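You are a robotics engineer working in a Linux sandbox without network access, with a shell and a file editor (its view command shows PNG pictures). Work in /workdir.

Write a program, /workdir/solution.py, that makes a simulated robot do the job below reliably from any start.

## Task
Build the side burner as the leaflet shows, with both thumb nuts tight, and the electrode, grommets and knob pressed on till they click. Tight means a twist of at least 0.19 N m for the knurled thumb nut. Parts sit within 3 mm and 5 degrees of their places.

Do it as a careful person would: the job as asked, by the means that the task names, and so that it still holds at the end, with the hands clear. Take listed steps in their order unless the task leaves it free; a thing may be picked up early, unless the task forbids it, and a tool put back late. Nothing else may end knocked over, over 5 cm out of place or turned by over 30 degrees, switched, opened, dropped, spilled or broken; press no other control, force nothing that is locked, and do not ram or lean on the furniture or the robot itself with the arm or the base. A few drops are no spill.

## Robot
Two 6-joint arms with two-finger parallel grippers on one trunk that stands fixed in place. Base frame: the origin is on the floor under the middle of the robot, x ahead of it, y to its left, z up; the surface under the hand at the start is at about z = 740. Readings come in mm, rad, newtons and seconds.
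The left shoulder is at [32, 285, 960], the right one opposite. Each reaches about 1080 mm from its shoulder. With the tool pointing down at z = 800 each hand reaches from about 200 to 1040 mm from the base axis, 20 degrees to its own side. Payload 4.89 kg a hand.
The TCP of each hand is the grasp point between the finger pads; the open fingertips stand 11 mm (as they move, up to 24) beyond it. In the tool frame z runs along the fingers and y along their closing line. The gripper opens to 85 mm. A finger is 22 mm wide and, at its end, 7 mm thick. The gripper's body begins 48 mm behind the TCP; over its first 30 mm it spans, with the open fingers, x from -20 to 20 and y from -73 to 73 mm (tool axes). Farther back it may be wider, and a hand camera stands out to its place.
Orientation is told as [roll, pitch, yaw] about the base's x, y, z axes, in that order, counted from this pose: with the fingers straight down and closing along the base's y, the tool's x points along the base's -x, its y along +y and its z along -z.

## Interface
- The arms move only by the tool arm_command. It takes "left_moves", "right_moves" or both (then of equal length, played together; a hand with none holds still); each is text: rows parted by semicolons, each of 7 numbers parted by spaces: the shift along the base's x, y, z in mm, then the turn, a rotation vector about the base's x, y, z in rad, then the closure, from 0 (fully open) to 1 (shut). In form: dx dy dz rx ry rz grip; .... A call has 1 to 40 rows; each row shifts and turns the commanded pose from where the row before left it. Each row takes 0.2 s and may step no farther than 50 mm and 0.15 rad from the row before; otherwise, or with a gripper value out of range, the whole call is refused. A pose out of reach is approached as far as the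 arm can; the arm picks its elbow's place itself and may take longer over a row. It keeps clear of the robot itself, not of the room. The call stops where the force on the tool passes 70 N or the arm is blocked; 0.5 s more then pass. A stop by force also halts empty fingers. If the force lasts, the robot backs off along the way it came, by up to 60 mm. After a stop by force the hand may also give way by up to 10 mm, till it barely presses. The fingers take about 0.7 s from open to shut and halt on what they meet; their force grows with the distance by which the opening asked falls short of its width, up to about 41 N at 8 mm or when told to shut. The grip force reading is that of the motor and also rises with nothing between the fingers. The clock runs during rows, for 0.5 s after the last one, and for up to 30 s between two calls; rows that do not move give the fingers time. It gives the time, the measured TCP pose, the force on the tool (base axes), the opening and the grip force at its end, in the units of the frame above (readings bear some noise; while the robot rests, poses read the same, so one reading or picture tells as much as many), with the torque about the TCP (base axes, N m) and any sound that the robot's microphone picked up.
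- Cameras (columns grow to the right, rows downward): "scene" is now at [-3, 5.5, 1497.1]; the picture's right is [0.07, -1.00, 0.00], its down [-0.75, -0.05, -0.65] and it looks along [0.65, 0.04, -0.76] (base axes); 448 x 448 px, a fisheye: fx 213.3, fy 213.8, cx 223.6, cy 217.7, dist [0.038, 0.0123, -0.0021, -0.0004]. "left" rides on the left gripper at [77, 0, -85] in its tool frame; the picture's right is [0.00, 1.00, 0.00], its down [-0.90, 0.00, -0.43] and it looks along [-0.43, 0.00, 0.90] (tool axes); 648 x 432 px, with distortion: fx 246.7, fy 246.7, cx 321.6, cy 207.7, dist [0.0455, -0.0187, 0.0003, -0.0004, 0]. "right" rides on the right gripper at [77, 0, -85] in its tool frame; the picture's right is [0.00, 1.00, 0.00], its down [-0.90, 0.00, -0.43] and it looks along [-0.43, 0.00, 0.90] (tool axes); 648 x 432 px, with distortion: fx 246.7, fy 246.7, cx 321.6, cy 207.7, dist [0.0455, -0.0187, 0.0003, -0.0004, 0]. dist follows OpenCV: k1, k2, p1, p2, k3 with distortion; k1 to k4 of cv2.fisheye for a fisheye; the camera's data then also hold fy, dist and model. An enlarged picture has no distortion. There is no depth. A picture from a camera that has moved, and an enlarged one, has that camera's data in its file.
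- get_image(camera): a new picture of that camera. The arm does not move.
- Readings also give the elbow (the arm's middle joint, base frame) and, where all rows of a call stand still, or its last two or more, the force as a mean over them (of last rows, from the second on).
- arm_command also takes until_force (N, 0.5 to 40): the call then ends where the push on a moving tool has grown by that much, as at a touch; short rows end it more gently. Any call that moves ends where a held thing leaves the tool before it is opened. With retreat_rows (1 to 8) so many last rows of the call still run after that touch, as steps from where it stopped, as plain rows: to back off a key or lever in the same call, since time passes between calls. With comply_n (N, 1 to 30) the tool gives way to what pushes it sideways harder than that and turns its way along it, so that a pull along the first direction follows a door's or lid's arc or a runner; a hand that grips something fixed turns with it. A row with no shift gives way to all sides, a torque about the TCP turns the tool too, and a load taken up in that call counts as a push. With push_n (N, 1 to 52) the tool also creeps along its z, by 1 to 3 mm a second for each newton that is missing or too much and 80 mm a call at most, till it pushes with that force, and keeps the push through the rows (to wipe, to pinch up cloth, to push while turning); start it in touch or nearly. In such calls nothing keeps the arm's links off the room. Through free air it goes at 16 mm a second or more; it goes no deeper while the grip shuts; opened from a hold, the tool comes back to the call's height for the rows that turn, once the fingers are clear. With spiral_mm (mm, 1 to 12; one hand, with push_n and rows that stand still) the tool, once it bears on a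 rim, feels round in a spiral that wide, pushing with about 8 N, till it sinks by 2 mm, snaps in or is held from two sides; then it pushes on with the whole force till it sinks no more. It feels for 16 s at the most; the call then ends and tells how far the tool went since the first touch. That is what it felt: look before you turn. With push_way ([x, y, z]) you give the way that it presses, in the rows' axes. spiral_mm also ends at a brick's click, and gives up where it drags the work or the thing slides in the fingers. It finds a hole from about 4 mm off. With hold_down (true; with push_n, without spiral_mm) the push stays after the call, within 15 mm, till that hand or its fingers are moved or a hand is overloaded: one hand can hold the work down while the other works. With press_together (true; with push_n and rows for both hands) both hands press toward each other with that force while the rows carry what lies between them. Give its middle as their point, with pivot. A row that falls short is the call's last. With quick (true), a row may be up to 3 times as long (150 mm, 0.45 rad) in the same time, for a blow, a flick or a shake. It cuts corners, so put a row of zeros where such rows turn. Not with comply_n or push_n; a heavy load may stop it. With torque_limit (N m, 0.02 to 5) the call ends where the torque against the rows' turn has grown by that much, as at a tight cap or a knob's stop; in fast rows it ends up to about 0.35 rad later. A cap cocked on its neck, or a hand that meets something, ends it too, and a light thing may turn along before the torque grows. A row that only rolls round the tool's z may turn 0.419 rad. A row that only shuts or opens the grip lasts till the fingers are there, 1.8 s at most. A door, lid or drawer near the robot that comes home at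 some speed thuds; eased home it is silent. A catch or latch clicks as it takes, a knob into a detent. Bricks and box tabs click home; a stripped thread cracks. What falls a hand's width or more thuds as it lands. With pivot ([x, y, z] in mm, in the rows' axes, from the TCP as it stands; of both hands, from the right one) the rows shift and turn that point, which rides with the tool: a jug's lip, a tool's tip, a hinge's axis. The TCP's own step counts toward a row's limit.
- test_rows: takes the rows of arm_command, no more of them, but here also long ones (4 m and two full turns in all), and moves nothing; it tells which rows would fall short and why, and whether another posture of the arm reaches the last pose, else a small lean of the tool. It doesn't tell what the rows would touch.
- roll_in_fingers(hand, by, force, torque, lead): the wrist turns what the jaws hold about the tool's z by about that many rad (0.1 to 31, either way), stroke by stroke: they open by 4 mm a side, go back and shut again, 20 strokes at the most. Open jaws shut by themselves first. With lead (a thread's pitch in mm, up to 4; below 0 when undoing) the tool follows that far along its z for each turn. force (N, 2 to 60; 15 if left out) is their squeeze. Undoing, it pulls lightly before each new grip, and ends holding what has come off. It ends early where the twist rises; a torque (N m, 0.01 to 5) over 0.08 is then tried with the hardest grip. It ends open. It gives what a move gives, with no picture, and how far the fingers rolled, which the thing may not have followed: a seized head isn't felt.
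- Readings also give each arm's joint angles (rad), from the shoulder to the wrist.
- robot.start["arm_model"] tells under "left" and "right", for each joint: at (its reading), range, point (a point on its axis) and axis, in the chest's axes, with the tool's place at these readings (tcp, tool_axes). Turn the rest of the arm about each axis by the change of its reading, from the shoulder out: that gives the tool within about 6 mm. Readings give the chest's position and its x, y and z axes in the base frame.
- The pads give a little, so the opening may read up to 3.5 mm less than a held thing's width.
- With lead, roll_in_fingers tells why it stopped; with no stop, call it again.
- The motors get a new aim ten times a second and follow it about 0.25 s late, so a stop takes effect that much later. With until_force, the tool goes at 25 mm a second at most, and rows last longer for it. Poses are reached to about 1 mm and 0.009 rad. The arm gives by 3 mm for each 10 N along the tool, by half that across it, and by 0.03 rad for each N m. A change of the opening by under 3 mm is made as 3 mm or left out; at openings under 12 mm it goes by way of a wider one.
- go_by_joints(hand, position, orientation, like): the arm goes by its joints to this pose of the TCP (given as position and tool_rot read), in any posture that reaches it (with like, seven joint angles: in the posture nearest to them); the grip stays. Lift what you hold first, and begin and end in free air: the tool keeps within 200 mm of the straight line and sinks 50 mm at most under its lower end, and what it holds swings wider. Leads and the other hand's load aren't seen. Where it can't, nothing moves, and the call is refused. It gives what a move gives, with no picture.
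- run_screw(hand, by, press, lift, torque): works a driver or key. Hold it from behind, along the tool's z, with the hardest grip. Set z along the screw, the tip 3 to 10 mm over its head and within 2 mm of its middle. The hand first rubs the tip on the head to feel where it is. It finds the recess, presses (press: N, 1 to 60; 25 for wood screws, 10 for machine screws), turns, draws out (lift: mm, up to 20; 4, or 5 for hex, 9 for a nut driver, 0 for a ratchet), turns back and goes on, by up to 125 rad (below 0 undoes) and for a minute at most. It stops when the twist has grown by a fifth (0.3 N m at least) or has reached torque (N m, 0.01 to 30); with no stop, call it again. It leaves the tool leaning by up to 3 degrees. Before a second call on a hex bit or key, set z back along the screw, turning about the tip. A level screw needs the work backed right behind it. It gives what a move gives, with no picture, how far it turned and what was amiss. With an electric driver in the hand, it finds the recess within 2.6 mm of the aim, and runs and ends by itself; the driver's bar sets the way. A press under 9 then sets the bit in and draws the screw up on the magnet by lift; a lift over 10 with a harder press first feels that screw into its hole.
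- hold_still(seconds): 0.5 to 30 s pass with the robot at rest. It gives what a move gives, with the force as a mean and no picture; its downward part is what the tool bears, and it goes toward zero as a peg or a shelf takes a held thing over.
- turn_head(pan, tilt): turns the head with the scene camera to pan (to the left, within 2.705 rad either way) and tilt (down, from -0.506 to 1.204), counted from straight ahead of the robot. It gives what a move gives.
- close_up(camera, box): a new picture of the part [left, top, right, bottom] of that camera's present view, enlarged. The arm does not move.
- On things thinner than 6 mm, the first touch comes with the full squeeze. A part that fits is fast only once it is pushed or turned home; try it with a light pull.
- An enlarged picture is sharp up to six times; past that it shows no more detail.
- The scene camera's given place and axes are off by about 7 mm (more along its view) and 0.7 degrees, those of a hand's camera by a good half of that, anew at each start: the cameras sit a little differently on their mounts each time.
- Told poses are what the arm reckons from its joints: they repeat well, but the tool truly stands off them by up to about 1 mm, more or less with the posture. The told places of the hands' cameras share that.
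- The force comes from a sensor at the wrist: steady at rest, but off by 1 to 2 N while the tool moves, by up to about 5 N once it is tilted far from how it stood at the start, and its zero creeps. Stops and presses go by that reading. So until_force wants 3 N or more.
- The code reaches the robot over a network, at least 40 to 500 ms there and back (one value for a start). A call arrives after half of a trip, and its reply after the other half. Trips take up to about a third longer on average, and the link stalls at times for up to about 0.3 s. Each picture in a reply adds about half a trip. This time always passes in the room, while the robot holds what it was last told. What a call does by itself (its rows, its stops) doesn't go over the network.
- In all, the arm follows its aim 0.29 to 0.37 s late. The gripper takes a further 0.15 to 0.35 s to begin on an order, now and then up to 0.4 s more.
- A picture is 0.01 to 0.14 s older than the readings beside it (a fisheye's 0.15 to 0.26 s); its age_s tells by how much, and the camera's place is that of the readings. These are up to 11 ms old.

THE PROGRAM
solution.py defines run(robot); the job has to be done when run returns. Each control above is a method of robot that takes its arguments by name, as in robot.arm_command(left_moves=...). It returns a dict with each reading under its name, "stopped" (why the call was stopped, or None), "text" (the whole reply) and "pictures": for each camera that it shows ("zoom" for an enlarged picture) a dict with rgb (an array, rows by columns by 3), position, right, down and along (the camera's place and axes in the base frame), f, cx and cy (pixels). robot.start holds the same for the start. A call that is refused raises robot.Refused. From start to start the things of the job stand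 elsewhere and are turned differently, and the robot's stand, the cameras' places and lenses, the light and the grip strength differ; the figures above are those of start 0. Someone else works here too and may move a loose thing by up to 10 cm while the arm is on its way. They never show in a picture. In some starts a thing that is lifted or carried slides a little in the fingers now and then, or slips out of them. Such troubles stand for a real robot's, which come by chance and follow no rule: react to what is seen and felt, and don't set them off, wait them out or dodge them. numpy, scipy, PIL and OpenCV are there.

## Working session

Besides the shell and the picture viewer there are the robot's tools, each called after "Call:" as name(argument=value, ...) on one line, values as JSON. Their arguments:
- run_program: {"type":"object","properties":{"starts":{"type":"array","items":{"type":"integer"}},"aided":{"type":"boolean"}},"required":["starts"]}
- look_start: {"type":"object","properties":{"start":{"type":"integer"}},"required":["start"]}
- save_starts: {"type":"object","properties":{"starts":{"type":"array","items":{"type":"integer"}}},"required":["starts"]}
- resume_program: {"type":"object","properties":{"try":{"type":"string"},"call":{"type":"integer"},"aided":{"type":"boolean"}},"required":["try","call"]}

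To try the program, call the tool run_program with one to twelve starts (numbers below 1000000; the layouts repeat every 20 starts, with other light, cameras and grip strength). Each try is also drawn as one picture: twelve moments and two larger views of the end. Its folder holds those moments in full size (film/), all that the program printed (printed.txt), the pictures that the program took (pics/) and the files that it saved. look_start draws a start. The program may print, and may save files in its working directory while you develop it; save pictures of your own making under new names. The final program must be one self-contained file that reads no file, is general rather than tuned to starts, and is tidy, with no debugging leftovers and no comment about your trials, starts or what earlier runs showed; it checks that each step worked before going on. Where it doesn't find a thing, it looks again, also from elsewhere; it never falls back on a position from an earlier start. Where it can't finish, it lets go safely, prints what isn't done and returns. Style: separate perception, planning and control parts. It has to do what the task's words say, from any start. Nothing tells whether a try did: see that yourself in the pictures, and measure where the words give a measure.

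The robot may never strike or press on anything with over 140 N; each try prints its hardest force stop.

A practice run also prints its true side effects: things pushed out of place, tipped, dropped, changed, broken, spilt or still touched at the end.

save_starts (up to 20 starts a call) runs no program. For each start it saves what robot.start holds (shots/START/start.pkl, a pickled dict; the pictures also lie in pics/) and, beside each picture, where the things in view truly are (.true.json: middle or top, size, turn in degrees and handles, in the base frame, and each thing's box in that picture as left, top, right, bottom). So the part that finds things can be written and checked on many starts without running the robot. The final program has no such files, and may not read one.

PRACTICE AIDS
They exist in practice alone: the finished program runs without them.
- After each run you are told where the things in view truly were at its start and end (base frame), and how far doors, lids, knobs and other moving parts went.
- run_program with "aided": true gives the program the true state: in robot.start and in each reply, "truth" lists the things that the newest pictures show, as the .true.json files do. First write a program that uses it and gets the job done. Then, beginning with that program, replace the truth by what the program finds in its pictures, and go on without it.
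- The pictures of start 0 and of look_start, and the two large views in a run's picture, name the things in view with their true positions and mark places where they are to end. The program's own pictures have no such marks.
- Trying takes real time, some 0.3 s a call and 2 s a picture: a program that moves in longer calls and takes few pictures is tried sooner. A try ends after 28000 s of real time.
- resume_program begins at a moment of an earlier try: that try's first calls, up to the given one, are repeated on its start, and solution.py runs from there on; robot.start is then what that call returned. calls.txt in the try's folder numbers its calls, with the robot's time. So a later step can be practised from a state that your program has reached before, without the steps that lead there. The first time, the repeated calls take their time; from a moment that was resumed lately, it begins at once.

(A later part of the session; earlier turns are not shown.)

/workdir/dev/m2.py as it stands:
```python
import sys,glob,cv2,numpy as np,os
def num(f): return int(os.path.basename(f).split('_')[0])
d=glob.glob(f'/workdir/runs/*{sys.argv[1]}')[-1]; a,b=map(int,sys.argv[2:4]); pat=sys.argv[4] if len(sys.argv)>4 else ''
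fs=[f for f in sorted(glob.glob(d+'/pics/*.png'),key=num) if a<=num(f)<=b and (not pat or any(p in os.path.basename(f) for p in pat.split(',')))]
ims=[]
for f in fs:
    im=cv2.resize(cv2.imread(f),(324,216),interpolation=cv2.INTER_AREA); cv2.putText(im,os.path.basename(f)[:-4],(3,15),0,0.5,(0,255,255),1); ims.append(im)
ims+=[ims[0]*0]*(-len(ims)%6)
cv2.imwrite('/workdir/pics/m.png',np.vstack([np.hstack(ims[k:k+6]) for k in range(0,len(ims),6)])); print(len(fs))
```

View /workdir/pics/m.png

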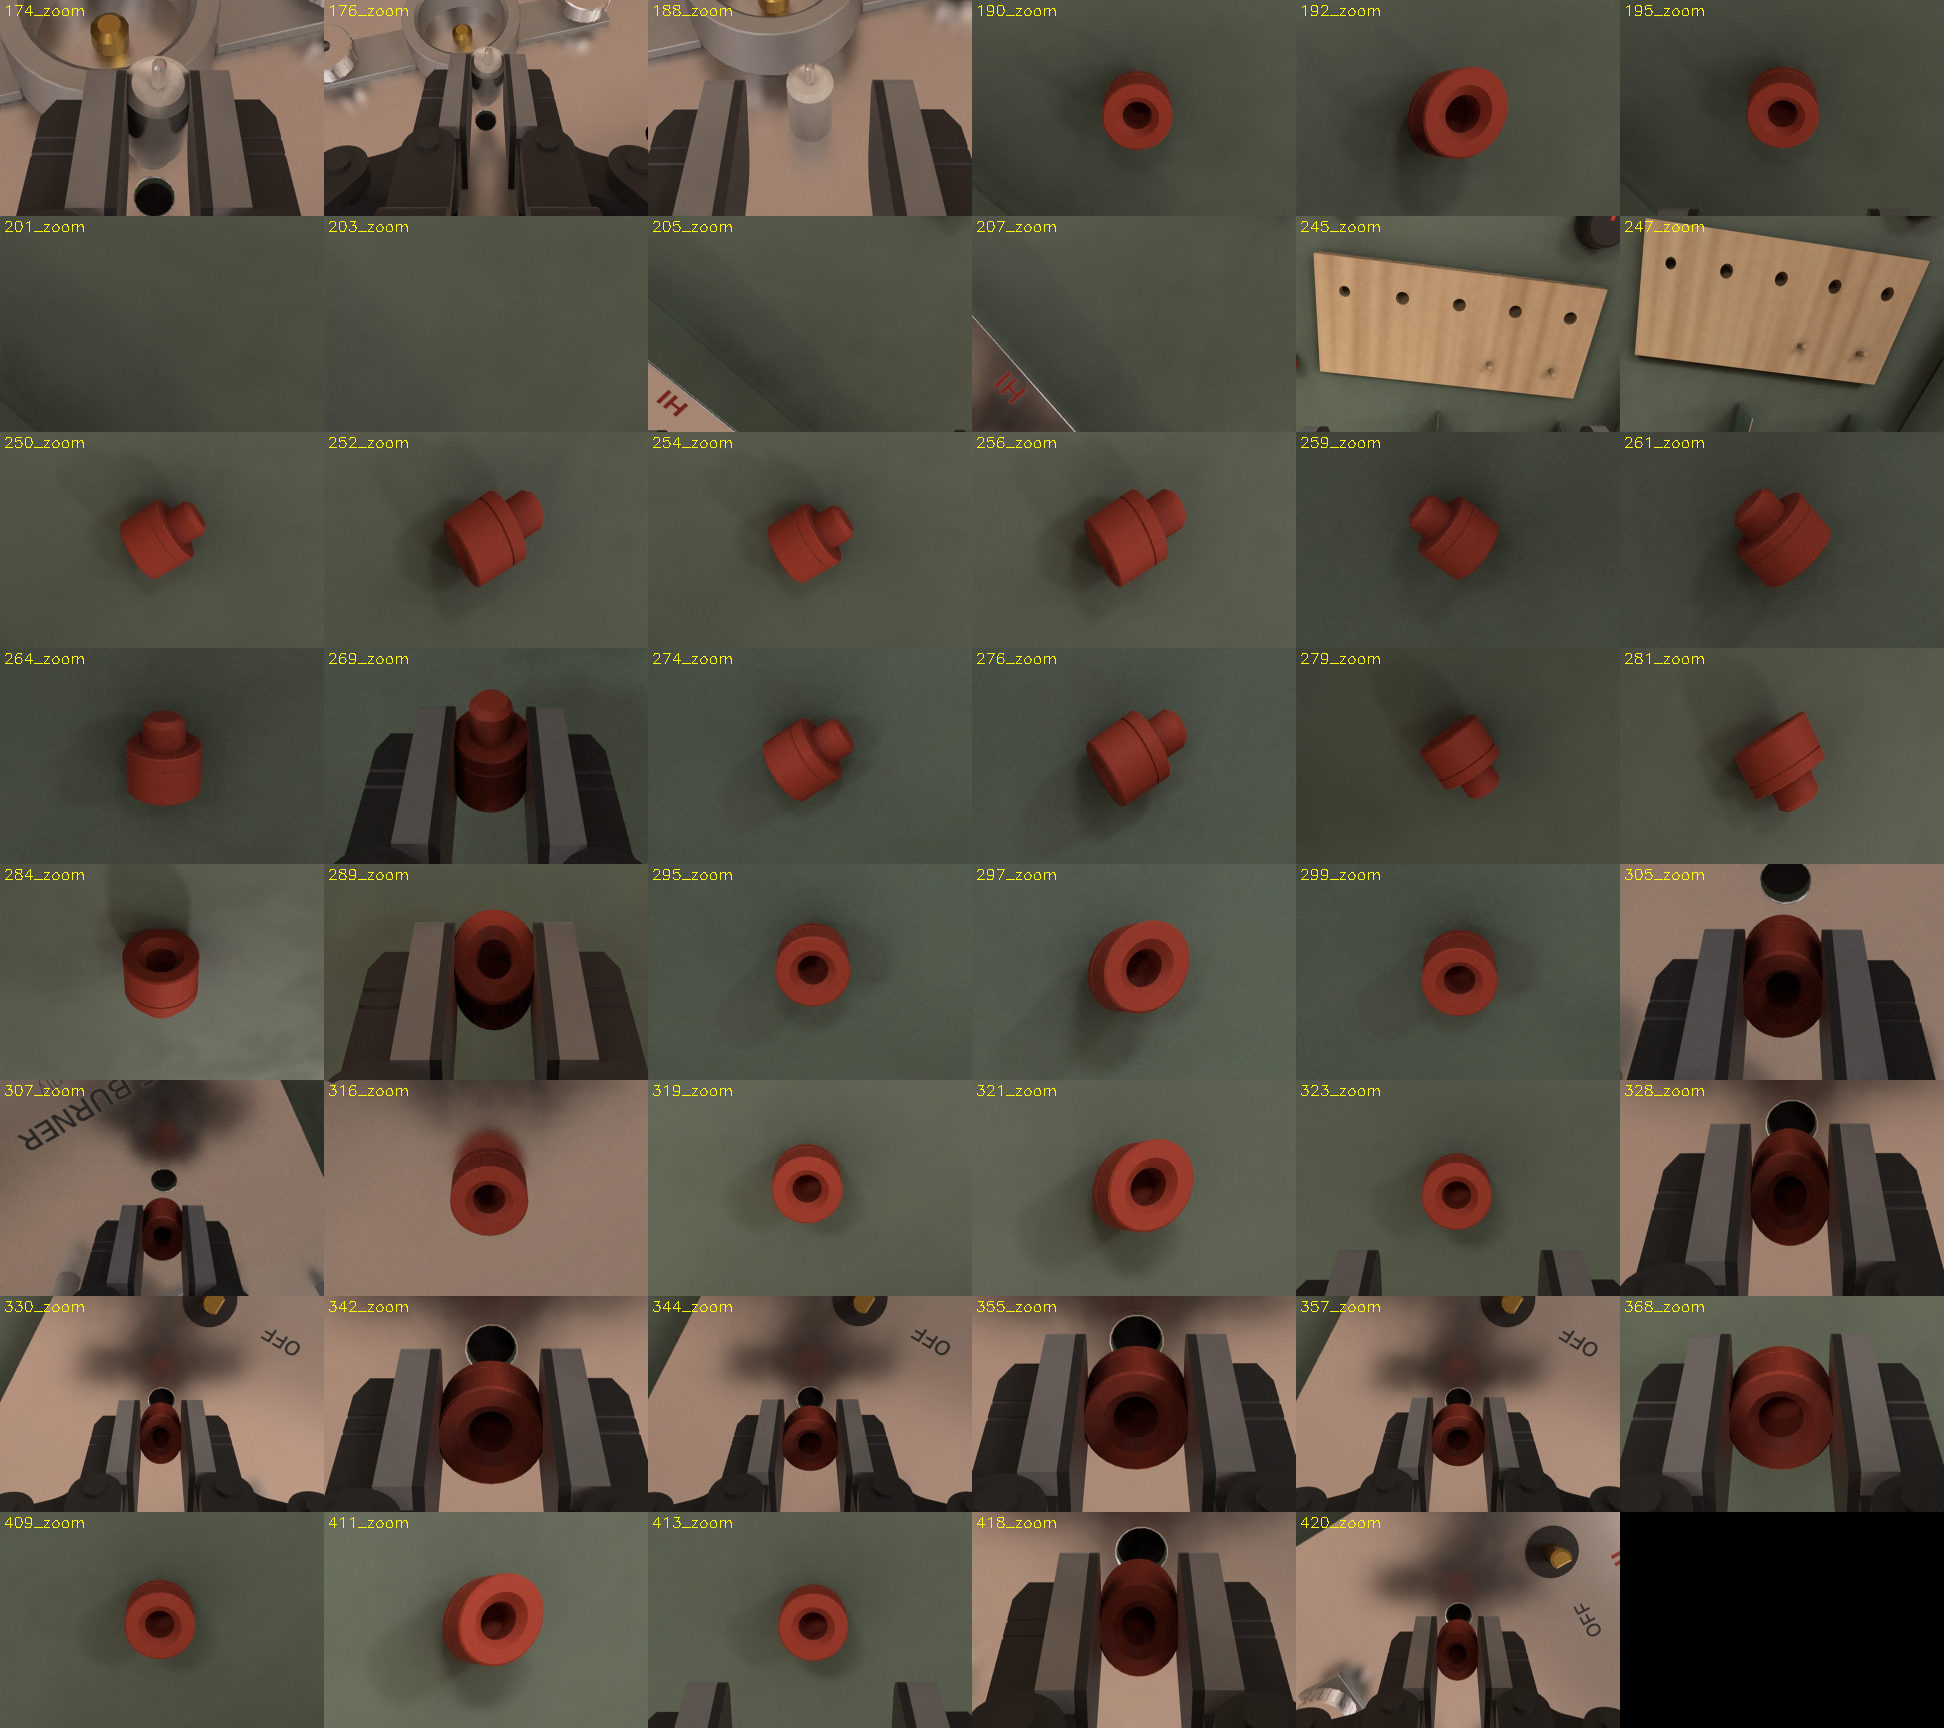

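```bash
cd /workdir/dev; python m2.py 035_start1021 110 168 zoom; sed -n 120,150p ../runs/035_start1021/calls.txt | tr '\n' ';'
```

```text
16
120 599.7 s arm_command;121 601.2 s arm_command;122 602.8 s arm_command;123 610.1 s arm_command;124 610.1 s close_up;125 612.8 s arm_command;126 614.1 s arm_command;127 616.1 s arm_command;128 622.1 s arm_command;129 626.8 s arm_command;130 626.9 s close_up;131 629.0 s arm_command;132 629.0 s close_up;133 637.3 s arm_command;134 643.5 s arm_command;135 643.5 s close_up;136 645.6 s arm_command;137 645.7 s close_up;138 651.2 s arm_command;139 651.2 s close_up;140 655.6 s arm_command;141 657.0 s arm_command;142 658.7 s arm_command;143 665.2 s arm_command;144 665.3 s close_up;145 665.6 s get_image;146 665.7 s close_up;147 668.5 s arm_command;148 670.2 s arm_command;149 671.8 s arm_command;150 674.7 s arm_command;
```

View /workdir/pics/m.png

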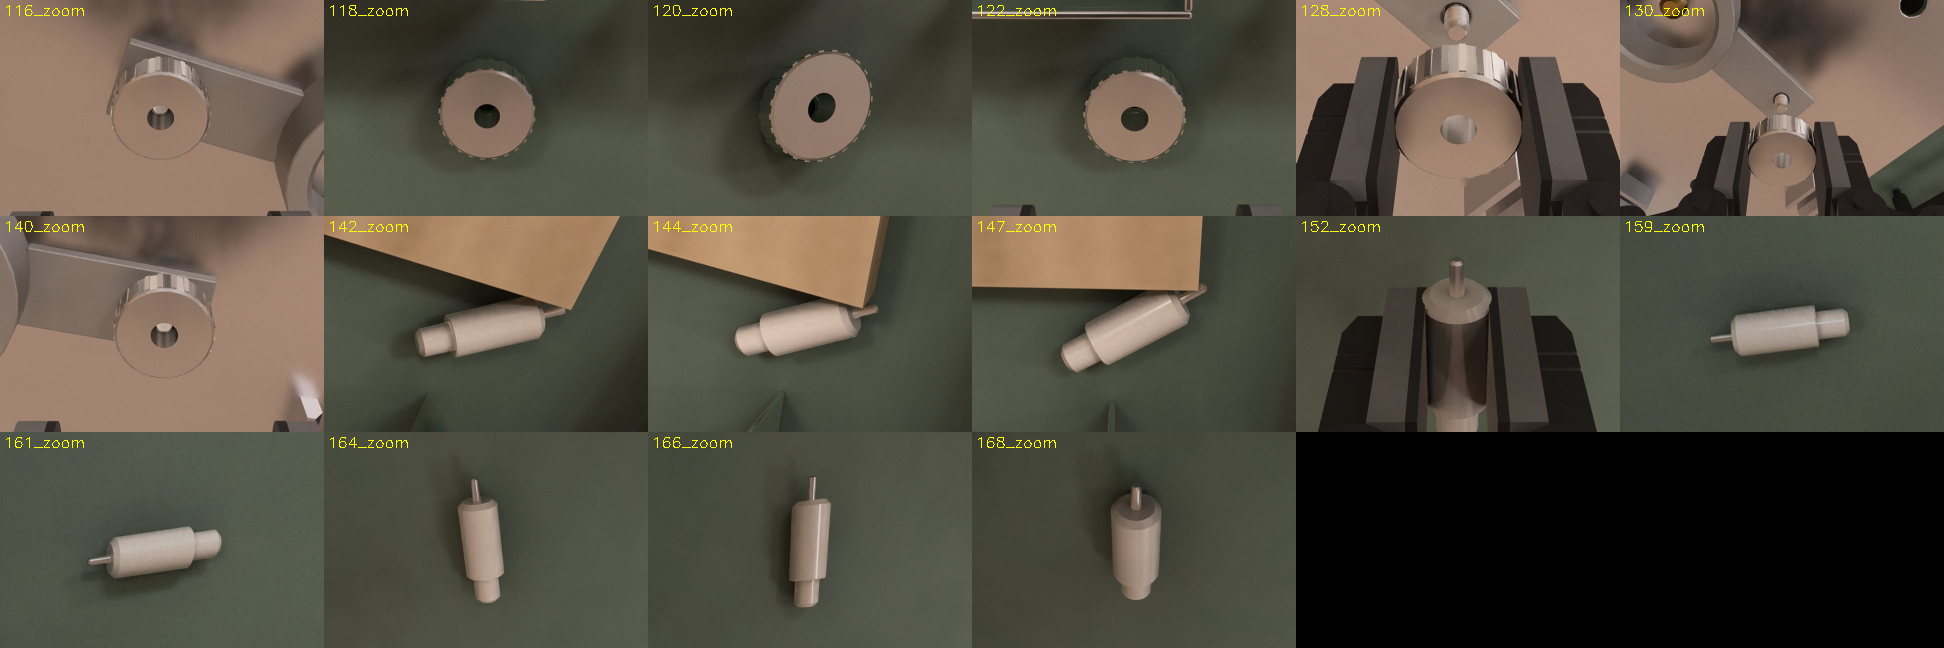

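Call:
run_program(starts=[2032,2034,2035,2141,2145,2149,2153,2158,2177])

```text
start 2032: the program ran to its end; ended at 1316 s after 415 calls; force stops 0; side effects: none; picture: runs/036_start2032/film.png
truly, at the start (base frame, mm): side burner pan middle [727.0, 42.0, 773.0], turned -91.0 degrees; burner base middle [569.0, 339.0, 751.0], turned 174.0 degrees; brass flame ring middle [629.0, 477.0, 749.0], turned -120.0 degrees; burner cap middle [790.0, 467.0, 747.0], turned 34.0 degrees; pan support middle [751.0, 308.0, 767.0], turned -102.0 degrees; wind guard middle [814.0, -176.0, 767.0], turned -80.0 degrees; wind guard middle [1009.0, -329.0, 767.0], turned 0.0 degrees; red grommet middle [520.0, 52.0, 749.0], turned -95.0 degrees; red grommet middle [780.0, -274.0, 749.0], turned -168.0 degrees; red grommet middle [565.0, 126.0, 749.0], turned 98.0 degrees; red grommet middle [500.0, -316.0, 749.0], turned -175.0 degrees; white electrode middle [545.0, -53.0, 746.0], turned -155.0 degrees; small black knob middle [778.0, -415.0, 753.0], turned -71.0 degrees; knurled thumb nut middle [653.0, -407.0, 747.0], turned -135.0 degrees; knurled thumb nut middle [561.0, -227.0, 747.0], turned 35.0 degrees; small parts board middle [659.0, -261.0, 753.0], turned -90.0 degrees
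truly, at the end (base frame, mm): side burner pan middle [727.0, 42.0, 773.0], turned -91.0 degrees; burner base middle [747.0, 33.0, 801.0], turned 89.0 degrees; brass flame ring middle [747.0, 33.0, 815.0], turned -151.0 degrees; burner cap middle [747.0, 32.0, 825.0], turned 3.0 degrees; pan support middle [747.0, 33.0, 821.0], turned 179.0 degrees; wind guard middle [794.0, -31.0, 817.0], turned 179.0 degrees; wind guard middle [796.0, 95.0, 817.0], turned -92.0 degrees; red grommet middle [676.0, -36.0, 793.0], turned -83.0 degrees; red grommet middle [816.0, -39.0, 793.0], turned -155.0 degrees; red grommet middle [678.0, 104.0, 793.0], turned 81.0 degrees; red grommet middle [818.0, 101.0, 793.0], turned 151.0 degrees; white electrode middle [703.0, 33.0, 801.0], turned -162.0 degrees; small black knob middle [628.0, -40.0, 806.0], turned -90.0 degrees; knurled thumb nut middle [748.0, 95.0, 801.0], turned 152.0 degrees; knurled thumb nut middle [746.0, -29.0, 801.0], turned 160.0 degrees; gas valve middle [666.0, -764.0, 793.0], turned -94.0 degrees
Trying anew, as the thumb nut doesn't sit as it should.
The burner is built.

start 2034: the program ran to its end; ended at 1623 s after 472 calls; force stops 0; side effects: none; picture: runs/036_start2034/film.png
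truly, at the start (base frame, mm): side burner pan middle [708.0, 45.0, 773.0], turned 87.0 degrees; burner base middle [484.0, 186.0, 751.0], turned -86.0 degrees; brass flame ring middle [488.0, 368.0, 749.0], turned 24.0 degrees; burner cap middle [703.0, 547.0, 747.0], turned 26.0 degrees; pan support middle [743.0, 304.0, 767.0], turned -98.0 degrees; wind guard middle [868.0, -301.0, 767.0], turned 2.0 degrees; wind guard middle [647.0, -480.0, 767.0], turned -99.0 degrees; red grommet middle [757.0, -344.0, 749.0], turned 16.0 degrees; red grommet middle [495.0, -222.0, 749.0], turned 150.0 degrees; red grommet middle [755.0, -458.0, 749.0], turned 117.0 degrees; red grommet middle [793.0, -158.0, 749.0], turned 66.0 degrees; white electrode middle [506.0, -357.0, 746.0], turned -119.0 degrees; small black knob middle [648.0, -167.0, 767.0], turned -34.0 degrees; knurled thumb nut middle [859.0, -206.0, 747.0], turned -55.0 degrees; knurled thumb nut middle [576.0, -196.0, 747.0], turned 33.0 degrees; small parts board middle [659.0, -261.0, 753.0], turned -90.0 degrees
truly, at the end (base frame, mm): side burner pan middle [708.0, 45.0, 773.0], turned 87.0 degrees; burner base middle [689.0, 55.0, 801.0], turned -93.0 degrees; brass flame ring middle [689.0, 55.0, 815.0], turned -8.0 degrees; burner cap middle [689.0, 55.0, 825.0], turned -21.0 degrees; pan support middle [689.0, 55.0, 822.0], turned -92.0 degrees; wind guard middle [638.0, -5.0, 817.0], turned 88.0 degrees; wind guard middle [644.0, 120.0, 817.0], turned -3.0 degrees; red grommet middle [762.0, 122.0, 793.0], turned 65.0 degrees; red grommet middle [615.0, -11.0, 793.0], turned 109.0 degrees; red grommet middle [622.0, 129.0, 793.0], turned 155.0 degrees; red grommet middle [755.0, -18.0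, 793.0], turned 89.0 degrees; white electrode middle [732.0, 53.0, 801.0], turned -43.0 degrees; small black knob middle [809.0, 124.0, 806.0], turned 86.0 degrees; knurled thumb nut middle [692.0, 117.0, 801.0], turned -100.0 degrees; knurled thumb nut middle [686.0, -7.0, 801.0], turned 35.0 degrees; gas valve middle [666.0, -764.0, 793.0], turned -94.0 degrees
Trying anew, as the right hand was stopped (stopped in row 5 (right hand): the held thing left the tool; the commanded pose is now the measured one).
Trying anew, as the wind guard doesn't go in.
The burner is built.

start 2035: the program ran to its end; ended at 1105 s after 332 calls; force stops 0; side effects: none; picture: runs/036_start2035/film.png
truly, at the start (base frame, mm): side burner pan middle [727.0, -18.0, 773.0], turned 95.0 degrees; burner base middle [646.0, 195.0, 751.0], turned 11.0 degrees; brass flame ring middle [623.0, 345.0, 749.0], turned -33.0 degrees; burner cap middle [742.0, 397.0, 747.0], turned 176.0 degrees; pan support middle [861.0, 268.0, 767.0], turned -3.0 degrees; wind guard middle [818.0, -275.0, 767.0], turned -97.0 degrees; wind guard middle [889.0, -441.0, 767.0], turned -55.0 degrees; red grommet middle [489.0, -116.0, 749.0], turned -149.0 degrees; red grommet middle [511.0, -167.0, 749.0], turned -12.0 degrees; red grommet middle [773.0, -370.0, 749.0], turned 68.0 degrees; red grommet middle [560.0, -375.0, 749.0], turned 59.0 degrees; small black knob middle [642.0, -392.0, 767.0], turned 78.0 degrees; knurled thumb nut middle [691.0, -463.0, 761.0], turned -24.0 degrees; knurled thumb nut middle [541.0, -236.0, 747.0], turned -70.0 degrees; small parts board middle [668.0, -349.0, 753.0], turned -89.0 degrees
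truly, at the end (base frame, mm): side burner pan middle [727.0, -19.0, 773.0], turned 95.0 degrees; burner base middle [706.0, -11.0, 801.0], turned -85.0 degrees; brass flame ring middle [706.0, -11.0, 815.0], turned -55.0 degrees; burner cap middle [706.0, -11.0, 825.0], turned 136.0 degrees; pan support middle [707.0, -11.0, 822.0], turned 5.0 degrees; wind guard middle [665.0, -78.0, 817.0], turned 95.0 degrees; wind guard middle [653.0, 47.0, 817.0], turned 6.0 degrees; red grommet middle [630.0, 52.0, 793.0], turned -143.0 degrees; red grommet middle [643.0, -87.0, 793.0], turned -36.0 degrees; red grommet middle [782.0, -74.0, 793.0], turned 88.0 degrees; red grommet middle [769.0, 65.0, 793.0], turned 104.0 degrees; white electrode middle [750.0, -7.0, 801.0], turned -24.0 degrees; small black knob middle [815.0, 75.0, 806.0], turned 95.0 degrees; knurled thumb nut middle [700.0, 51.0, 801.0], turned 0.0 degrees; knurled thumb nut middle [712.0, -73.0, 801.0], turned -64.0 degrees; small parts board middle [668.0, -349.0, 753.0], turned -89.0 degrees
The burner is built.

start 2141: the program ran to its end; ended at 1452 s after 424 calls; force stops 0; side effects: none; picture: runs/036_start2141/film.png
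truly, at the start (base frame, mm): side burner pan middle [650.0, -52.0, 773.0], turned -96.0 degrees; burner base middle [413.0, 105.0, 751.0], turned -111.0 degrees; brass flame ring middle [421.0, 361.0, 749.0], turned 129.0 degrees; burner cap middle [641.0, 345.0, 747.0], turned -100.0 degrees; pan support middle [646.0, 209.0, 767.0], turned -99.0 degrees; wind guard middle [702.0, -305.0, 767.0], turned -90.0 degrees; wind guard middle [700.0, -435.0, 767.0], turned -90.0 degrees; red grommet middle [602.0, -535.0, 749.0], turned -30.0 degrees; red grommet middle [464.0, -74.0, 749.0], turned -173.0 degrees; red grommet middle [455.0, -480.0, 749.0], turned 161.0 degrees; white electrode middle [626.0, -250.0, 746.0], turned -59.0 degrees; small black knob middle [453.0, -267.0, 753.0], turned -5.0 degrees; knurled thumb nut middle [787.0, -395.0, 747.0], turned 131.0 degrees; knurled thumb nut middle [454.0, -192.0, 747.0], turned -72.0 degrees; small parts board middle [559.0, -361.0, 753.0], turned -90.0 degrees
truly, at the end (base frame, mm): side burner pan middle [650.0, -52.0, 773.0], turned -96.0 degrees; burner base middle [668.0, -63.0, 801.0], turned -96.0 degrees; brass flame ring middle [669.0, -63.0, 815.0], turned 108.0 degrees; burner cap middle [668.0, -64.0, 825.0], turned -136.0 degrees; pan support middle [669.0, -64.0, 821.0], turned -96.0 degrees; wind guard middle [709.0, -132.0, 817.0], turned 174.0 degrees; wind guard middle [723.0, -6.0, 817.0], turned -96.0 degrees; red grommet middle [731.0, -141.0, 793.0], turned -163.0 degrees; red grommet middle [746.0, -1.0, 793.0], turned 166.0 degrees; red grommet middle [592.0, -126.0, 793.0], turned 176.0 degrees; red grommet middle [606.0, 13.0, 793.0], turned -150.0 degrees; white electrode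 middle [625.0, -59.0, 801.0], turned 122.0 degrees; small black knob middle [544.0, -126.0, 806.0], turned -96.0 degrees; knurled thumb nut middle [675.0, -2.0, 801.0], turned 146.0 degrees; knurled thumb nut middle [662.0, -125.0, 801.0], turned -90.0 degrees; small parts board middle [556.0, -366.0, 753.0], turned -90.0 degrees
Trying anew, as the fingers didn't get the grommet.
Trying anew, as the grommet isn't where it was seen.
The burner is built.

start 2145: the program ran to its end; ended at 1952 s after 572 calls; force stops 0; side effects: none; picture: runs/036_start2145/film.png
truly, at the start (base frame, mm): side burner pan middle [787.0, 50.0, 773.0], turned -86.0 degrees; burner base middle [589.0, 530.0, 751.0], turned 126.0 degrees; brass flame ring middle [541.0, 134.0, 749.0], turned 22.0 degrees; burner cap middle [572.0, 381.0, 747.0], turned 136.0 degrees; pan support middle [782.0, 329.0, 767.0], turned -90.0 degrees; wind guard middle [850.0, -195.0, 767.0], turned -90.0 degrees; wind guard middle [856.0, -321.0, 767.0], turned -98.0 degrees; red grommet middle [632.0, -429.0, 749.0], turned 12.0 degrees; red grommet middle [782.0, -245.0, 749.0], turned -92.0 degrees; red grommet middle [512.0, -9.0, 749.0], turned 16.0 degrees; red grommet middle [987.0, -344.0, 749.0], turned 117.0 degrees; white electrode middle [777.0, -431.0, 746.0], turned 73.0 degrees; small black knob middle [960.0, -266.0, 753.0], turned 95.0 degrees; knurled thumb nut middle [960.0, -202.0, 747.0], turned 168.0 degrees; knurled thumb nut middle [634.0, -255.0, 747.0], turned -28.0 degrees; small parts board middle [709.0, -261.0, 753.0], turned -90.0 degrees
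truly, at the end (base frame, mm): side burner pan middle [787.0, 50.0, 773.0], turned -86.0 degrees; burner base middle [807.0, 43.0, 801.0], turned 94.0 degrees; brass flame ring middle [807.0, 42.0, 815.0], turned 25.0 degrees; burner cap middle [808.0, 42.0, 825.0], turned 77.0 degrees; pan support middle [807.0, 42.0, 821.0], turned -86.0 degrees; wind guard middle [860.0, -17.0, 817.0], turned -176.0 degrees; wind guard middle [850.0, 108.0, 817.0], turned -86.0 degrees; red grommet middle [872.0, 117.0, 793.0], turned 11.0 degrees; red grommet middle [733.0, 107.0, 793.0], turned -59.0 degrees; red grommet middle [742.0, -33.0, 793.0], turned 11.0 degrees; red grommet middle [882.0, -23.0, 793.0], turned 147.0 degrees; white electrode middle [763.0, 39.0, 801.0], turned -153.0 degrees; small black knob middle [696.0, -41.0, 806.0], turned -85.0 degrees; knurled thumb nut middle [812.0, -20.0, 801.0], turned -175.0 degrees; knurled thumb nut middle [803.0, 104.0, 801.0], turned -83.0 degrees; gas valve middle [716.0, -764.0, 793.0], turned -94.0 degrees
Trying anew, as the right hand was stopped (stopped in row 5 (right hand): the held thing left the tool; the commanded pose is now the measured one).
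Trying anew, as the right hand fell short of a pose.
Trying anew, as the right hand was stopped (stopped in row 20 (right hand): the held thing left the tool; the commanded pose is now the measured one).
Trying anew, as the burner cap has moved.
Trying anew, as the burner cap isn't where it was seen.
The burner is built.

start 2149: the program ran to its end; ended at 1297 s after 434 calls; force stops 0; side effects: none; picture: runs/036_start2149/film.png
truly, at the start (base frame, mm): side burner pan middle [570.0, -13.0, 773.0], turned -2.0 degrees; burner base middle [676.0, 228.0, 751.0], turned 0.0 degrees; brass flame ring middle [522.0, 297.0, 749.0], turned -128.0 degrees; burner cap middle [445.0, 190.0, 747.0], turned -122.0 degrees; pan support middle [738.0, 381.0, 767.0], turned -77.0 degrees; wind guard middle [749.0, -293.0, 767.0], turned -85.0 degrees; wind guard middle [749.0, -449.0, 767.0], turned -11.0 degrees; red grommet middle [501.0, -396.0, 749.0], turned 43.0 degrees; red grommet middle [405.0, -203.0, 749.0], turned 13.0 degrees; red grommet middle [838.0, -362.0, 749.0], turned 65.0 degrees; red grommet middle [509.0, -300.0, 749.0], turned 17.0 degrees; white electrode middle [726.0, -197.0, 746.0], turned -169.0 degrees; small black knob middle [587.0, -193.0, 753.0], turned -179.0 degrees; knurled thumb nut middle [653.0, -214.0, 752.0], turned 13.0 degrees; knurled thumb nut middle [603.0, -517.0, 747.0], turned 38.0 degrees; small parts board middle [609.0, -361.0, 753.0], turned -90.0 degrees
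truly, at the end (base frame, mm): side burner pan middle [570.0, -13.0, 773.0], turned -2.0 degrees; burner base middle [580.0, 7.0, 801.0], turned -1.0 degrees; brass flame ring middle [580.0, 7.0, 815.0], turned -145.0 degrees; burner cap middle [581.0, 6.0, 825.0], turned -123.0 degrees; pan support middle [580.0, 7.0, 822.0], turned -91.0 degrees; wind guard middle [644.0, 53.0, 817.0], turned -91.0 degrees; wind guard middle [518.0, 56.0, 817.0], turned -1.0 degrees; red grommet middle [508.0, -61.0, 793.0], turned 22.0 degrees; red grommet middle [648.0, -65.0, 793.0], turned 34.0 degrees; white electrode middle [579.0, -37.0, 801.0], turned -106.0 degrees; small black knob middle [652.0, -112.0, 806.0], turned -2.0 degrees; knurled thumb nut middle [642.0, 5.0, 801.0], turned 92.0 degrees; small parts board middle [609.0, -361.0, 753.0], turned -90.0 degrees; red tape gun middle [573.0, 790.0, 769.0], turned 10.0 degrees
Trying anew, as the right hand was stopped (stopped in row 7 (right hand): the held thing left the tool; the commanded pose is now the measured one).
The burner is built.

start 2153: the program ran to its end; ended at 1364 s after 430 calls; force stops 0; side effects: none; picture: runs/036_start2153/film.png
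truly, at the start (base frame, mm): side burner pan middle [642.0, -108.0, 773.0], turned -2.0 degrees; burner base middle [476.0, 118.0, 751.0], turned -24.0 degrees; brass flame ring middle [574.0, 275.0, 749.0], turned 17.0 degrees; burner cap middle [868.0, 331.0, 747.0], turned -145.0 degrees; pan support middle [723.0, 134.0, 767.0], turned -100.0 degrees; wind guard middle [811.0, -332.0, 767.0], turned -86.0 degrees; wind guard middle [870.0, -501.0, 767.0], turned -163.0 degrees; red grommet middle [719.0, -270.0, 749.0], turned 86.0 degrees; red grommet middle [480.0, -328.0, 749.0], turned 178.0 degrees; red grommet middle [620.0, -618.0, 749.0], turned 97.0 degrees; red grommet middle [573.0, -384.0, 749.0], turned 1.0 degrees; white electrode middle [778.0, -612.0, 746.0], turned 71.0 degrees; small black knob middle [595.0, -549.0, 761.0], turned 159.0 degrees; knurled thumb nut middle [656.0, -522.0, 761.0], turned 108.0 degrees; knurled thumb nut middle [725.0, -333.0, 752.0], turned 159.0 degrees; small parts board middle [659.0, -411.0, 753.0], turned -90.0 degrees
truly, at the end (base frame, mm): side burner pan middle [642.0, -108.0, 773.0], turned -2.0 degrees; burner base middle [653.0, -89.0, 801.0], turned -2.0 degrees; brass flame ring middle [653.0, -89.0, 815.0], turned -15.0 degrees; burner cap middle [653.0, -89.0, 825.0], turned 168.0 degrees; pan support middle [653.0, -89.0, 821.0], turned -92.0 degrees; wind guard middle [717.0, -44.0, 817.0], turned -92.0 degrees; wind guard middle [592.0, -39.0, 817.0], turned -2.0 degrees; red grommet middle [720.0, -161.0, 793.0], turned 4.0 degrees; red grommet middle [580.0, -156.0, 793.0], turned -175.0 degrees; red grommet middle [725.0, -21.0, 793.0], turned 95.0 degrees; red grommet middle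 [585.0, -16.0, 793.0], turned 45.0 degrees; white electrode middle [651.0, -133.0, 801.0], turned -109.0 degrees; small black knob middle [723.0, -208.0, 806.0], turned -3.0 degrees; knurled thumb nut middle [715.0, -91.0, 801.0], turned 124.0 degrees; knurled thumb nut middle [591.0, -86.0, 801.0], turned 121.0 degrees; small parts board middle [659.0, -411.0, 753.0], turned -90.0 degrees
Trying anew, as the right hand was stopped (stopped in row 24 (right hand): the held thing left the tool; the commanded pose is now the measured one).
Trying anew, as the knob isn't where it was seen.
The burner is built.

start 2158: the program ran to its end; ended at 1543 s after 476 calls; force stops 0; side effects: none; picture: runs/036_start2158/film.png
truly, at the start (base frame, mm): side burner pan middle [677.0, -46.0, 773.0], turned -179.0 degrees; burner base middle [537.0, 249.0, 751.0], turned 174.0 degrees; brass flame ring middle [479.0, 132.0, 749.0], turned -21.0 degrees; burner cap middle [554.0, 351.0, 747.0], turned 145.0 degrees; pan support middle [763.0, 231.0, 767.0], turned 88.0 degrees; wind guard middle [750.0, -295.0, 767.0], turned -90.0 degrees; wind guard middle [750.0, -435.0, 767.0], turned -90.0 degrees; red grommet middle [462.0, -214.0, 749.0], turned 170.0 degrees; red grommet middle [518.0, -542.0, 749.0], turned 104.0 degrees; red grommet middle [523.0, -418.0, 749.0], turned -94.0 degrees; red grommet middle [873.0, -340.0, 749.0], turned 105.0 degrees; white electrode middle [811.0, -217.0, 746.0], turned 161.0 degrees; small black knob middle [600.0, -312.0, 767.0], turned -4.0 degrees; knurled thumb nut middle [565.0, -549.0, 747.0], turned 77.0 degrees; knurled thumb nut middle [831.0, -480.0, 747.0], turned -140.0 degrees; small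 parts board middle [605.0, -352.0, 753.0], turned -98.0 degrees
truly, at the end (base frame, mm): side burner pan middle [677.0, -46.0, 773.0], turned -178.0 degrees; burner base middle [668.0, -67.0, 801.0], turned -178.0 degrees; brass flame ring middle [669.0, -67.0, 815.0], turned -28.0 degrees; burner cap middle [669.0, -67.0, 825.0], turned 116.0 degrees; pan support middle [668.0, -66.0, 822.0], turned 92.0 degrees; wind guard middle [733.0, -112.0, 817.0], turned -179.0 degrees; wind guard middle [607.0, -116.0, 817.0], turned 91.0 degrees; red grommet middle [596.0, 2.0, 793.0], turned 46.0 degrees; white electrode middle [667.0, -22.0, 801.0], turned 135.0 degrees; small black knob middle [590.0, 49.0, 806.0], turned -178.0 degrees; knurled thumb nut middle [606.0, -68.0, 801.0], turned 93.0 degrees; knurled thumb nut middle [730.0, -65.0, 801.0], turned -138.0 degrees; small parts board middle [605.0, -352.0, 753.0], turned -98.0 degrees; red tape gun middle [573.0, 790.0, 769.0], turned 10.0 degrees
Trying anew, as the right hand was stopped (stopped in row 5 (right hand): the held thing left the tool; the commanded pose is now the measured one).
Trying anew, as the right hand was stopped (stopped in row 5 (right hand): the held thing left the tool; the commanded pose is now the measured one).
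The burner is built.

start 2177: the program ran to its end; ended at 2643 s after 784 calls; force stops 0; side effects: none; picture: runs/036_start2177/film.png
truly, at the start (base frame, mm): side burner pan middle [653.0, -96.0, 773.0], turned -92.0 degrees; burner base middle [415.0, 91.0, 751.0], turned 150.0 degrees; brass flame ring middle [435.0, 331.0, 749.0], turned 131.0 degrees; burner cap middle [740.0, 306.0, 747.0], turned 143.0 degrees; pan support middle [714.0, 141.0, 767.0], turned -90.0 degrees; wind guard middle [710.0, -309.0, 767.0], turned 1.0 degrees; wind guard middle [776.0, -487.0, 767.0], turned 138.0 degrees; red grommet middle [410.0, -350.0, 749.0], turned -152.0 degrees; red grommet middle [464.0, -261.0, 749.0], turned -92.0 degrees; red grommet middle [486.0, -178.0, 749.0], turned -24.0 degrees; red grommet middle [462.0, -336.0, 749.0], turned 37.0 degrees; small black knob middle [555.0, -451.0, 767.0], turned -76.0 degrees; knurled thumb nut middle [620.0, -273.0, 752.0], turned -7.0 degrees; knurled thumb nut middle [500.0, -425.0, 747.0], turned 59.0 degrees; small parts board middle [569.0, -410.0, 753.0], turned -94.0 degrees; leaflet middle [905.0, -142.0, 873.0], turned -91.0 degrees
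truly, at the end (base frame, mm): side burner pan middle [653.0, -96.0, 773.0], turned -92.0 degrees; burner base middle [673.0, -106.0, 801.0], turned 88.0 degrees; brass flame ring middle [435.0, 331.0, 749.0], turned 131.0 degrees; burner cap middle [740.0, 306.0, 747.0], turned 143.0 degrees; pan support middle [714.0, 141.0, 767.0], turned -90.0 degrees; wind guard middle [710.0, -309.0, 767.0], turned 1.0 degrees; wind guard middle [776.0, -487.0, 767.0], turned 138.0 degrees; red grommet middle [410.0, -350.0, 749.0], turned -152.0 degrees; red grommet middle [464.0, -261.0, 749.0], turned -92.0 degrees; red grommet middle [486.0, -178.0, 749.0], turned -24.0 degrees; red grommet middle [462.0, -336.0, 749.0], turned 37.0 degrees; white electrode middle [387.0, -462.0, 746.0], turned 96.0 degrees; small black knob middle [499.0, 139.0, 753.0], turned 15.0 degrees; knurled thumb nut middle [675.0, -44.0, 801.0], turned 90.0 degrees; knurled thumb nut middle [671.0, -168.0, 801.0], turned 64.0 degrees; small parts board middle [569.0, -410.0, 753.0], turned -94.0 degrees
Trying anew, as no thumb nut is to be seen within reach.
Trying anew, as no electrode is to be seen within reach.
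Trying anew, as no electrode is to be seen within reach.
Trying anew, as no electrode is to be seen within reach.
Trying anew, as no electrode is to be seen within reach.
Trying anew, as no electrode is to be seen within reach.
Trying anew, as no electrode is to be seen within reach.
Trying anew, as no electrode is to be seen within reach.
Trying anew, as no electrode is to be seen within reach.
Trying anew, as no electrode is to be seen within reach.
Trying anew, as no electrode is to be seen within reach.
Trying anew, as no electrode is to be seen within reach.
Trying anew, as no electrode is to be seen within reach.
Trying anew, as no electrode is to be seen within reach.
Trying anew, as no electrode is to be seen within reach.
Trying anew, as no electrode is to be seen within reach.
Trying anew, as no electrode is to be seen within reach.
Giving up, as the electrode can't be built in.
Not done: electrode, grommet, grommet, grommet, grommet, flame ring, burner cap, pan support, wind guard, wind guard, knob
```

```bash
cd /workdir/dev; ls ../runs/036_start2177/pics/*.png | sed 's/.*\///;s/.png//' | tr '\n' ' ' | cut -c1-1800; echo; cat ../runs/036_start2177/pics/066_right.json | cut -c1-600; python m2.py 036_start2177 55 290 zoom,right
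```

```text
000_left 000_right 000_scene 004_left 006_left 009_left 011_left 014_left 017_left 019_left 022_left 024_left 027_left 029_left 032_left 034_left 038_right 041_right 044_right 046_right 049_right 052_right 054_right 057_right 059_right 062_right 064_right 067_right 069_right 073_zoom 076_zoom 080_zoom 083_zoom 087_zoom 093_zoom 094_left 095_zoom 100_zoom 104_zoom 106_zoom 109_zoom 115_zoom 122_zoom 124_zoom 127_zoom 133_zoom 138_zoom 141_zoom 143_zoom 149_zoom 150_left 151_zoom 161_zoom 164_zoom 166_zoom 169_zoom 171_zoom 173_zoom 178_zoom 184_zoom 186_zoom 188_right 190_right 193_right 195_right 197_right 199_right 201_right 203_right 206_left 208_left 210_left 213_left 215_left 217_left 219_left 221_left 225_zoom 227_zoom 229_zoom 231_zoom 233_zoom 239_zoom 240_right 241_zoom 250_zoom 252_zoom 254_zoom 257_right 259_right 261_right 263_right 265_right 267_right 269_right 271_right 274_left 276_left 278_left 280_left 282_left 284_left 286_left 289_left 292_zoom 294_zoom 297_right 299_right 301_right 303_right 305_right 307_right 309_right 311_right 314_left 316_left 318_left 320_left 322_left 324_left 326_left 328_left 332_zoom 334_zoom 336_right 338_right 340_right 342_right 344_right 346_right 348_right 351_right 354_left 356_left 358_left 360_left 362_left 364_left 366_left 368_left 371_zoom 373_zoom 376_right 378_right 380_right 382_right 384_right 386_right 388_right 390_right 393_left 395_left 397_left 399_left 401_left 403_left 405_left 407_left 411_zoom 413_zoom 415_right 417_right 419_right 421_right 423_right 425_right 427_right 429_right 432_left 435_left 437_left 439_left 441_left 443_left 445_left 447_left 450_zoom 452_zoom 455_right 457_right 459_right 461_right 463_right 465_right 467_right 469_right 472_left 474_left 476_left 478_left 480_left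 482_left 

63cat: ../runs/036_start2177/pics/066_right.json: No such file or directory
```

View /workdir/pics/m.png

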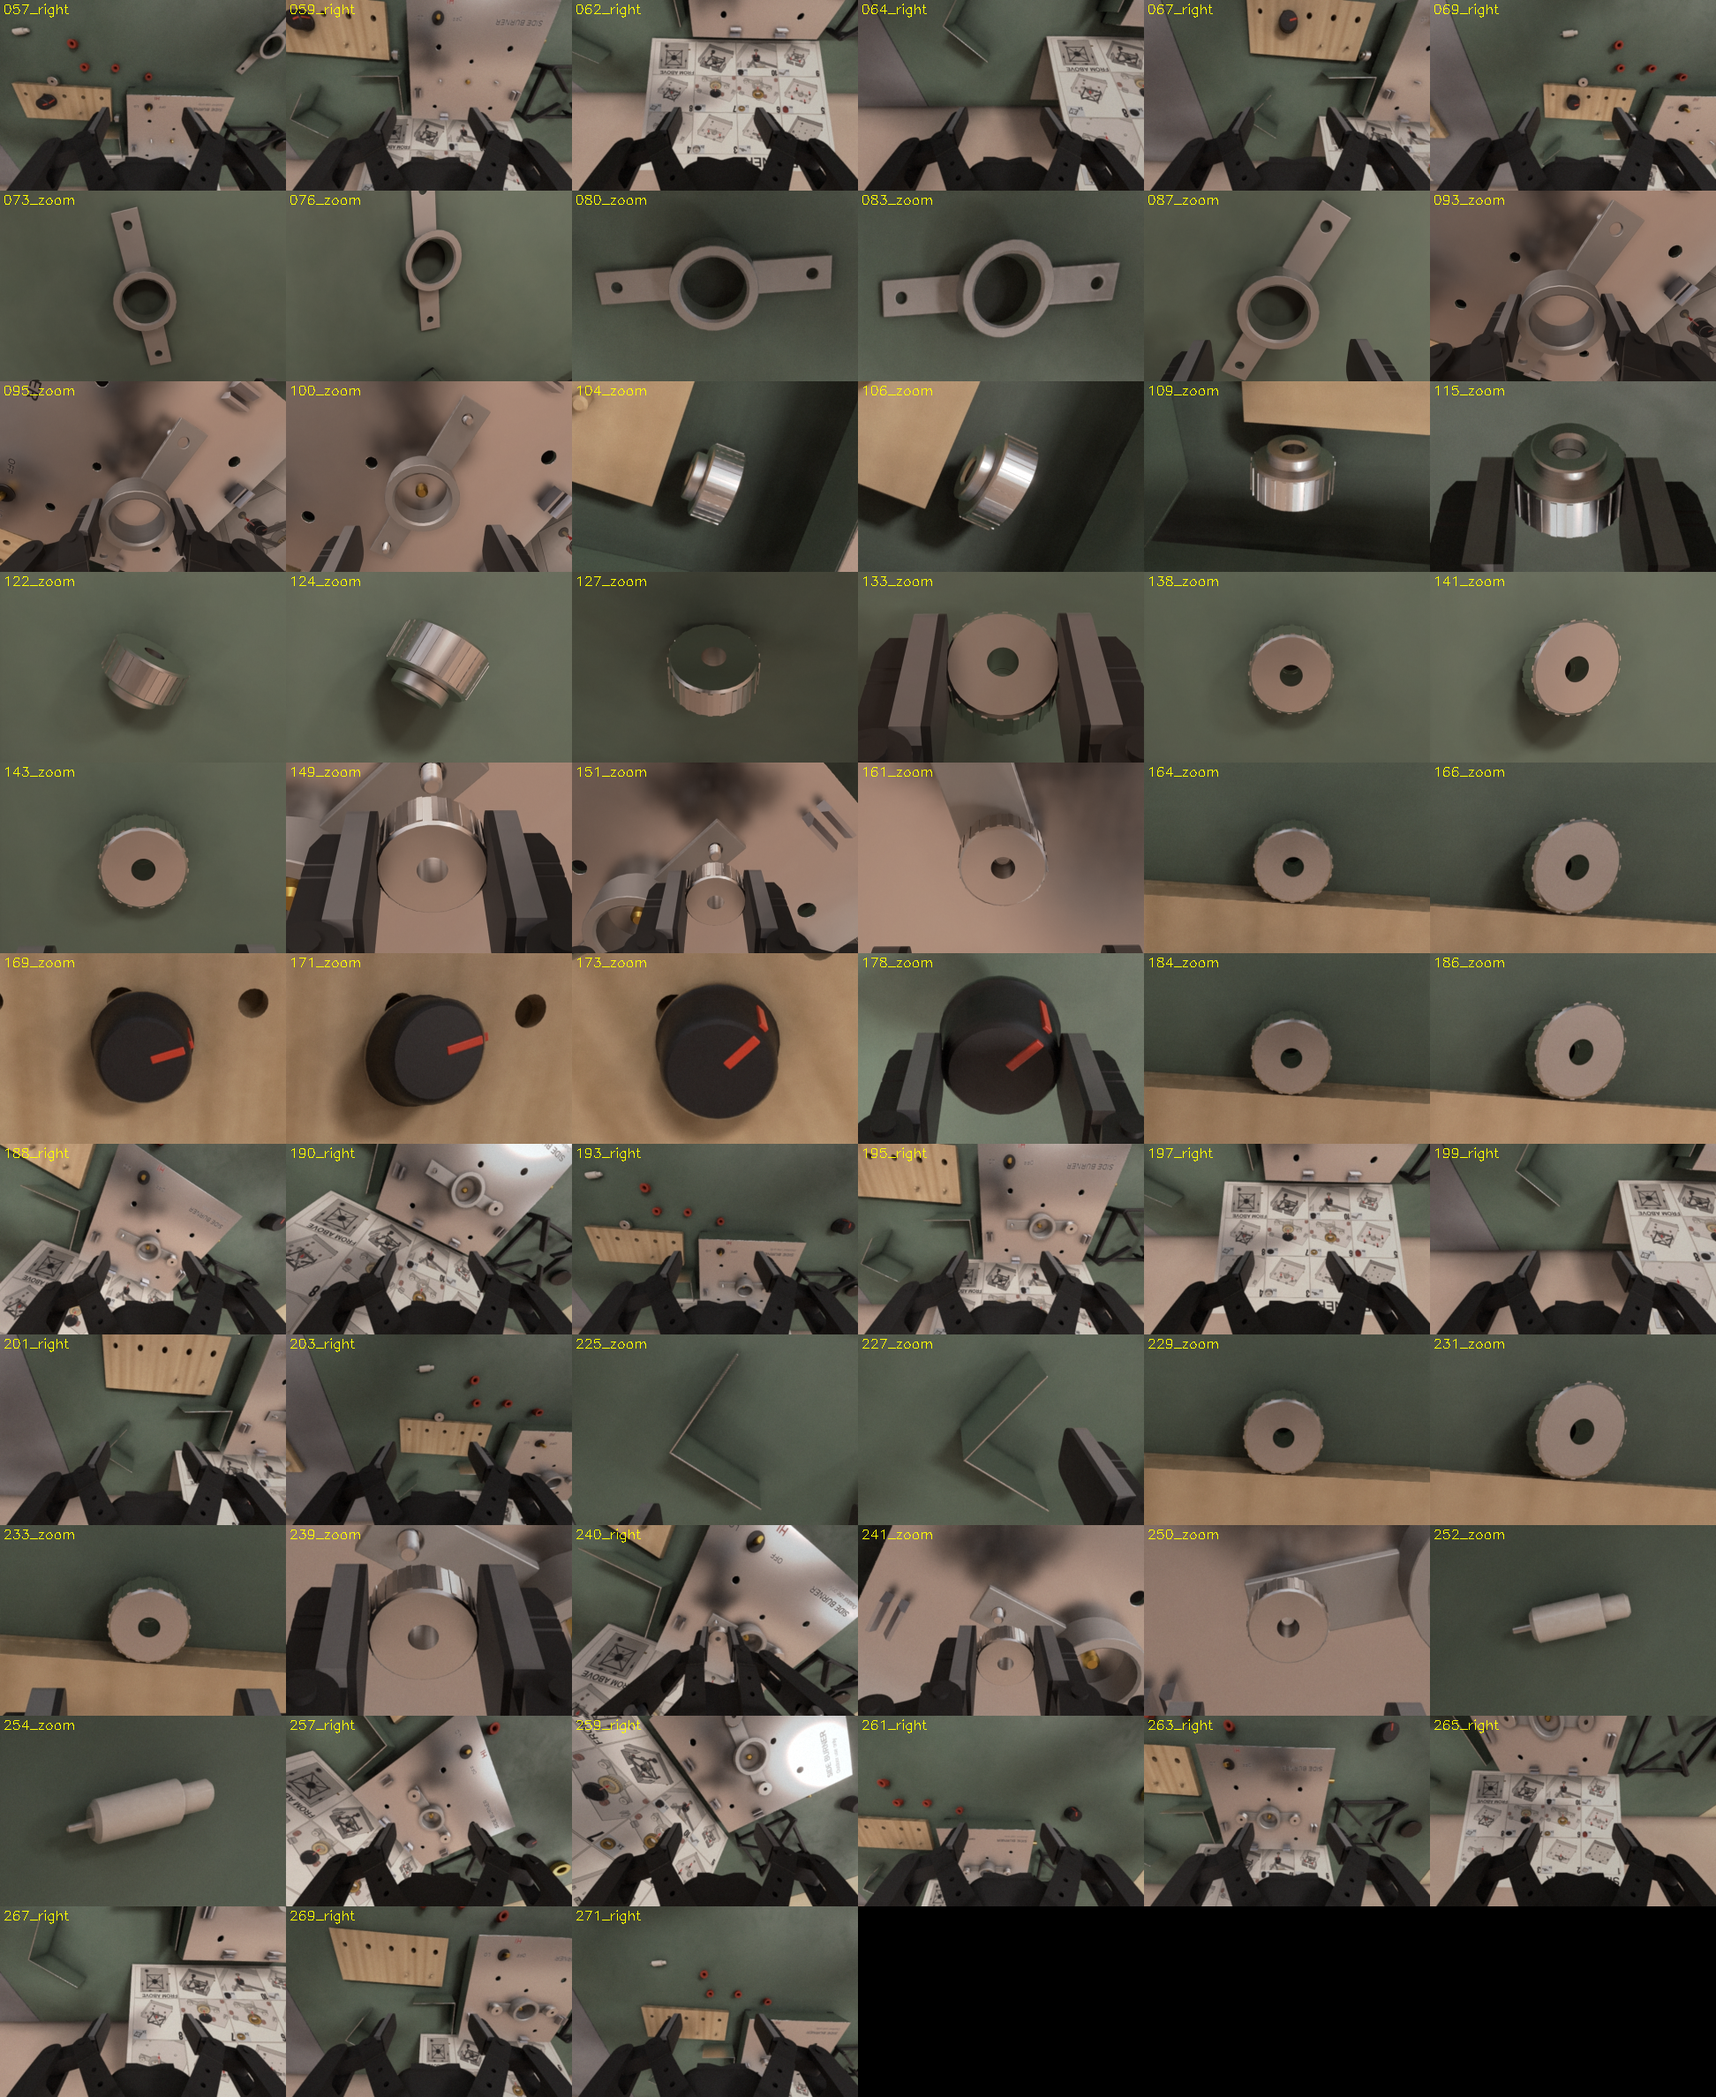

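Call:
save_starts(starts=[2177])

```text
shots/2177: start.pkl, pics/000_scene.true.json, pics/000_right.true.json, pics/000_left.true.json
```

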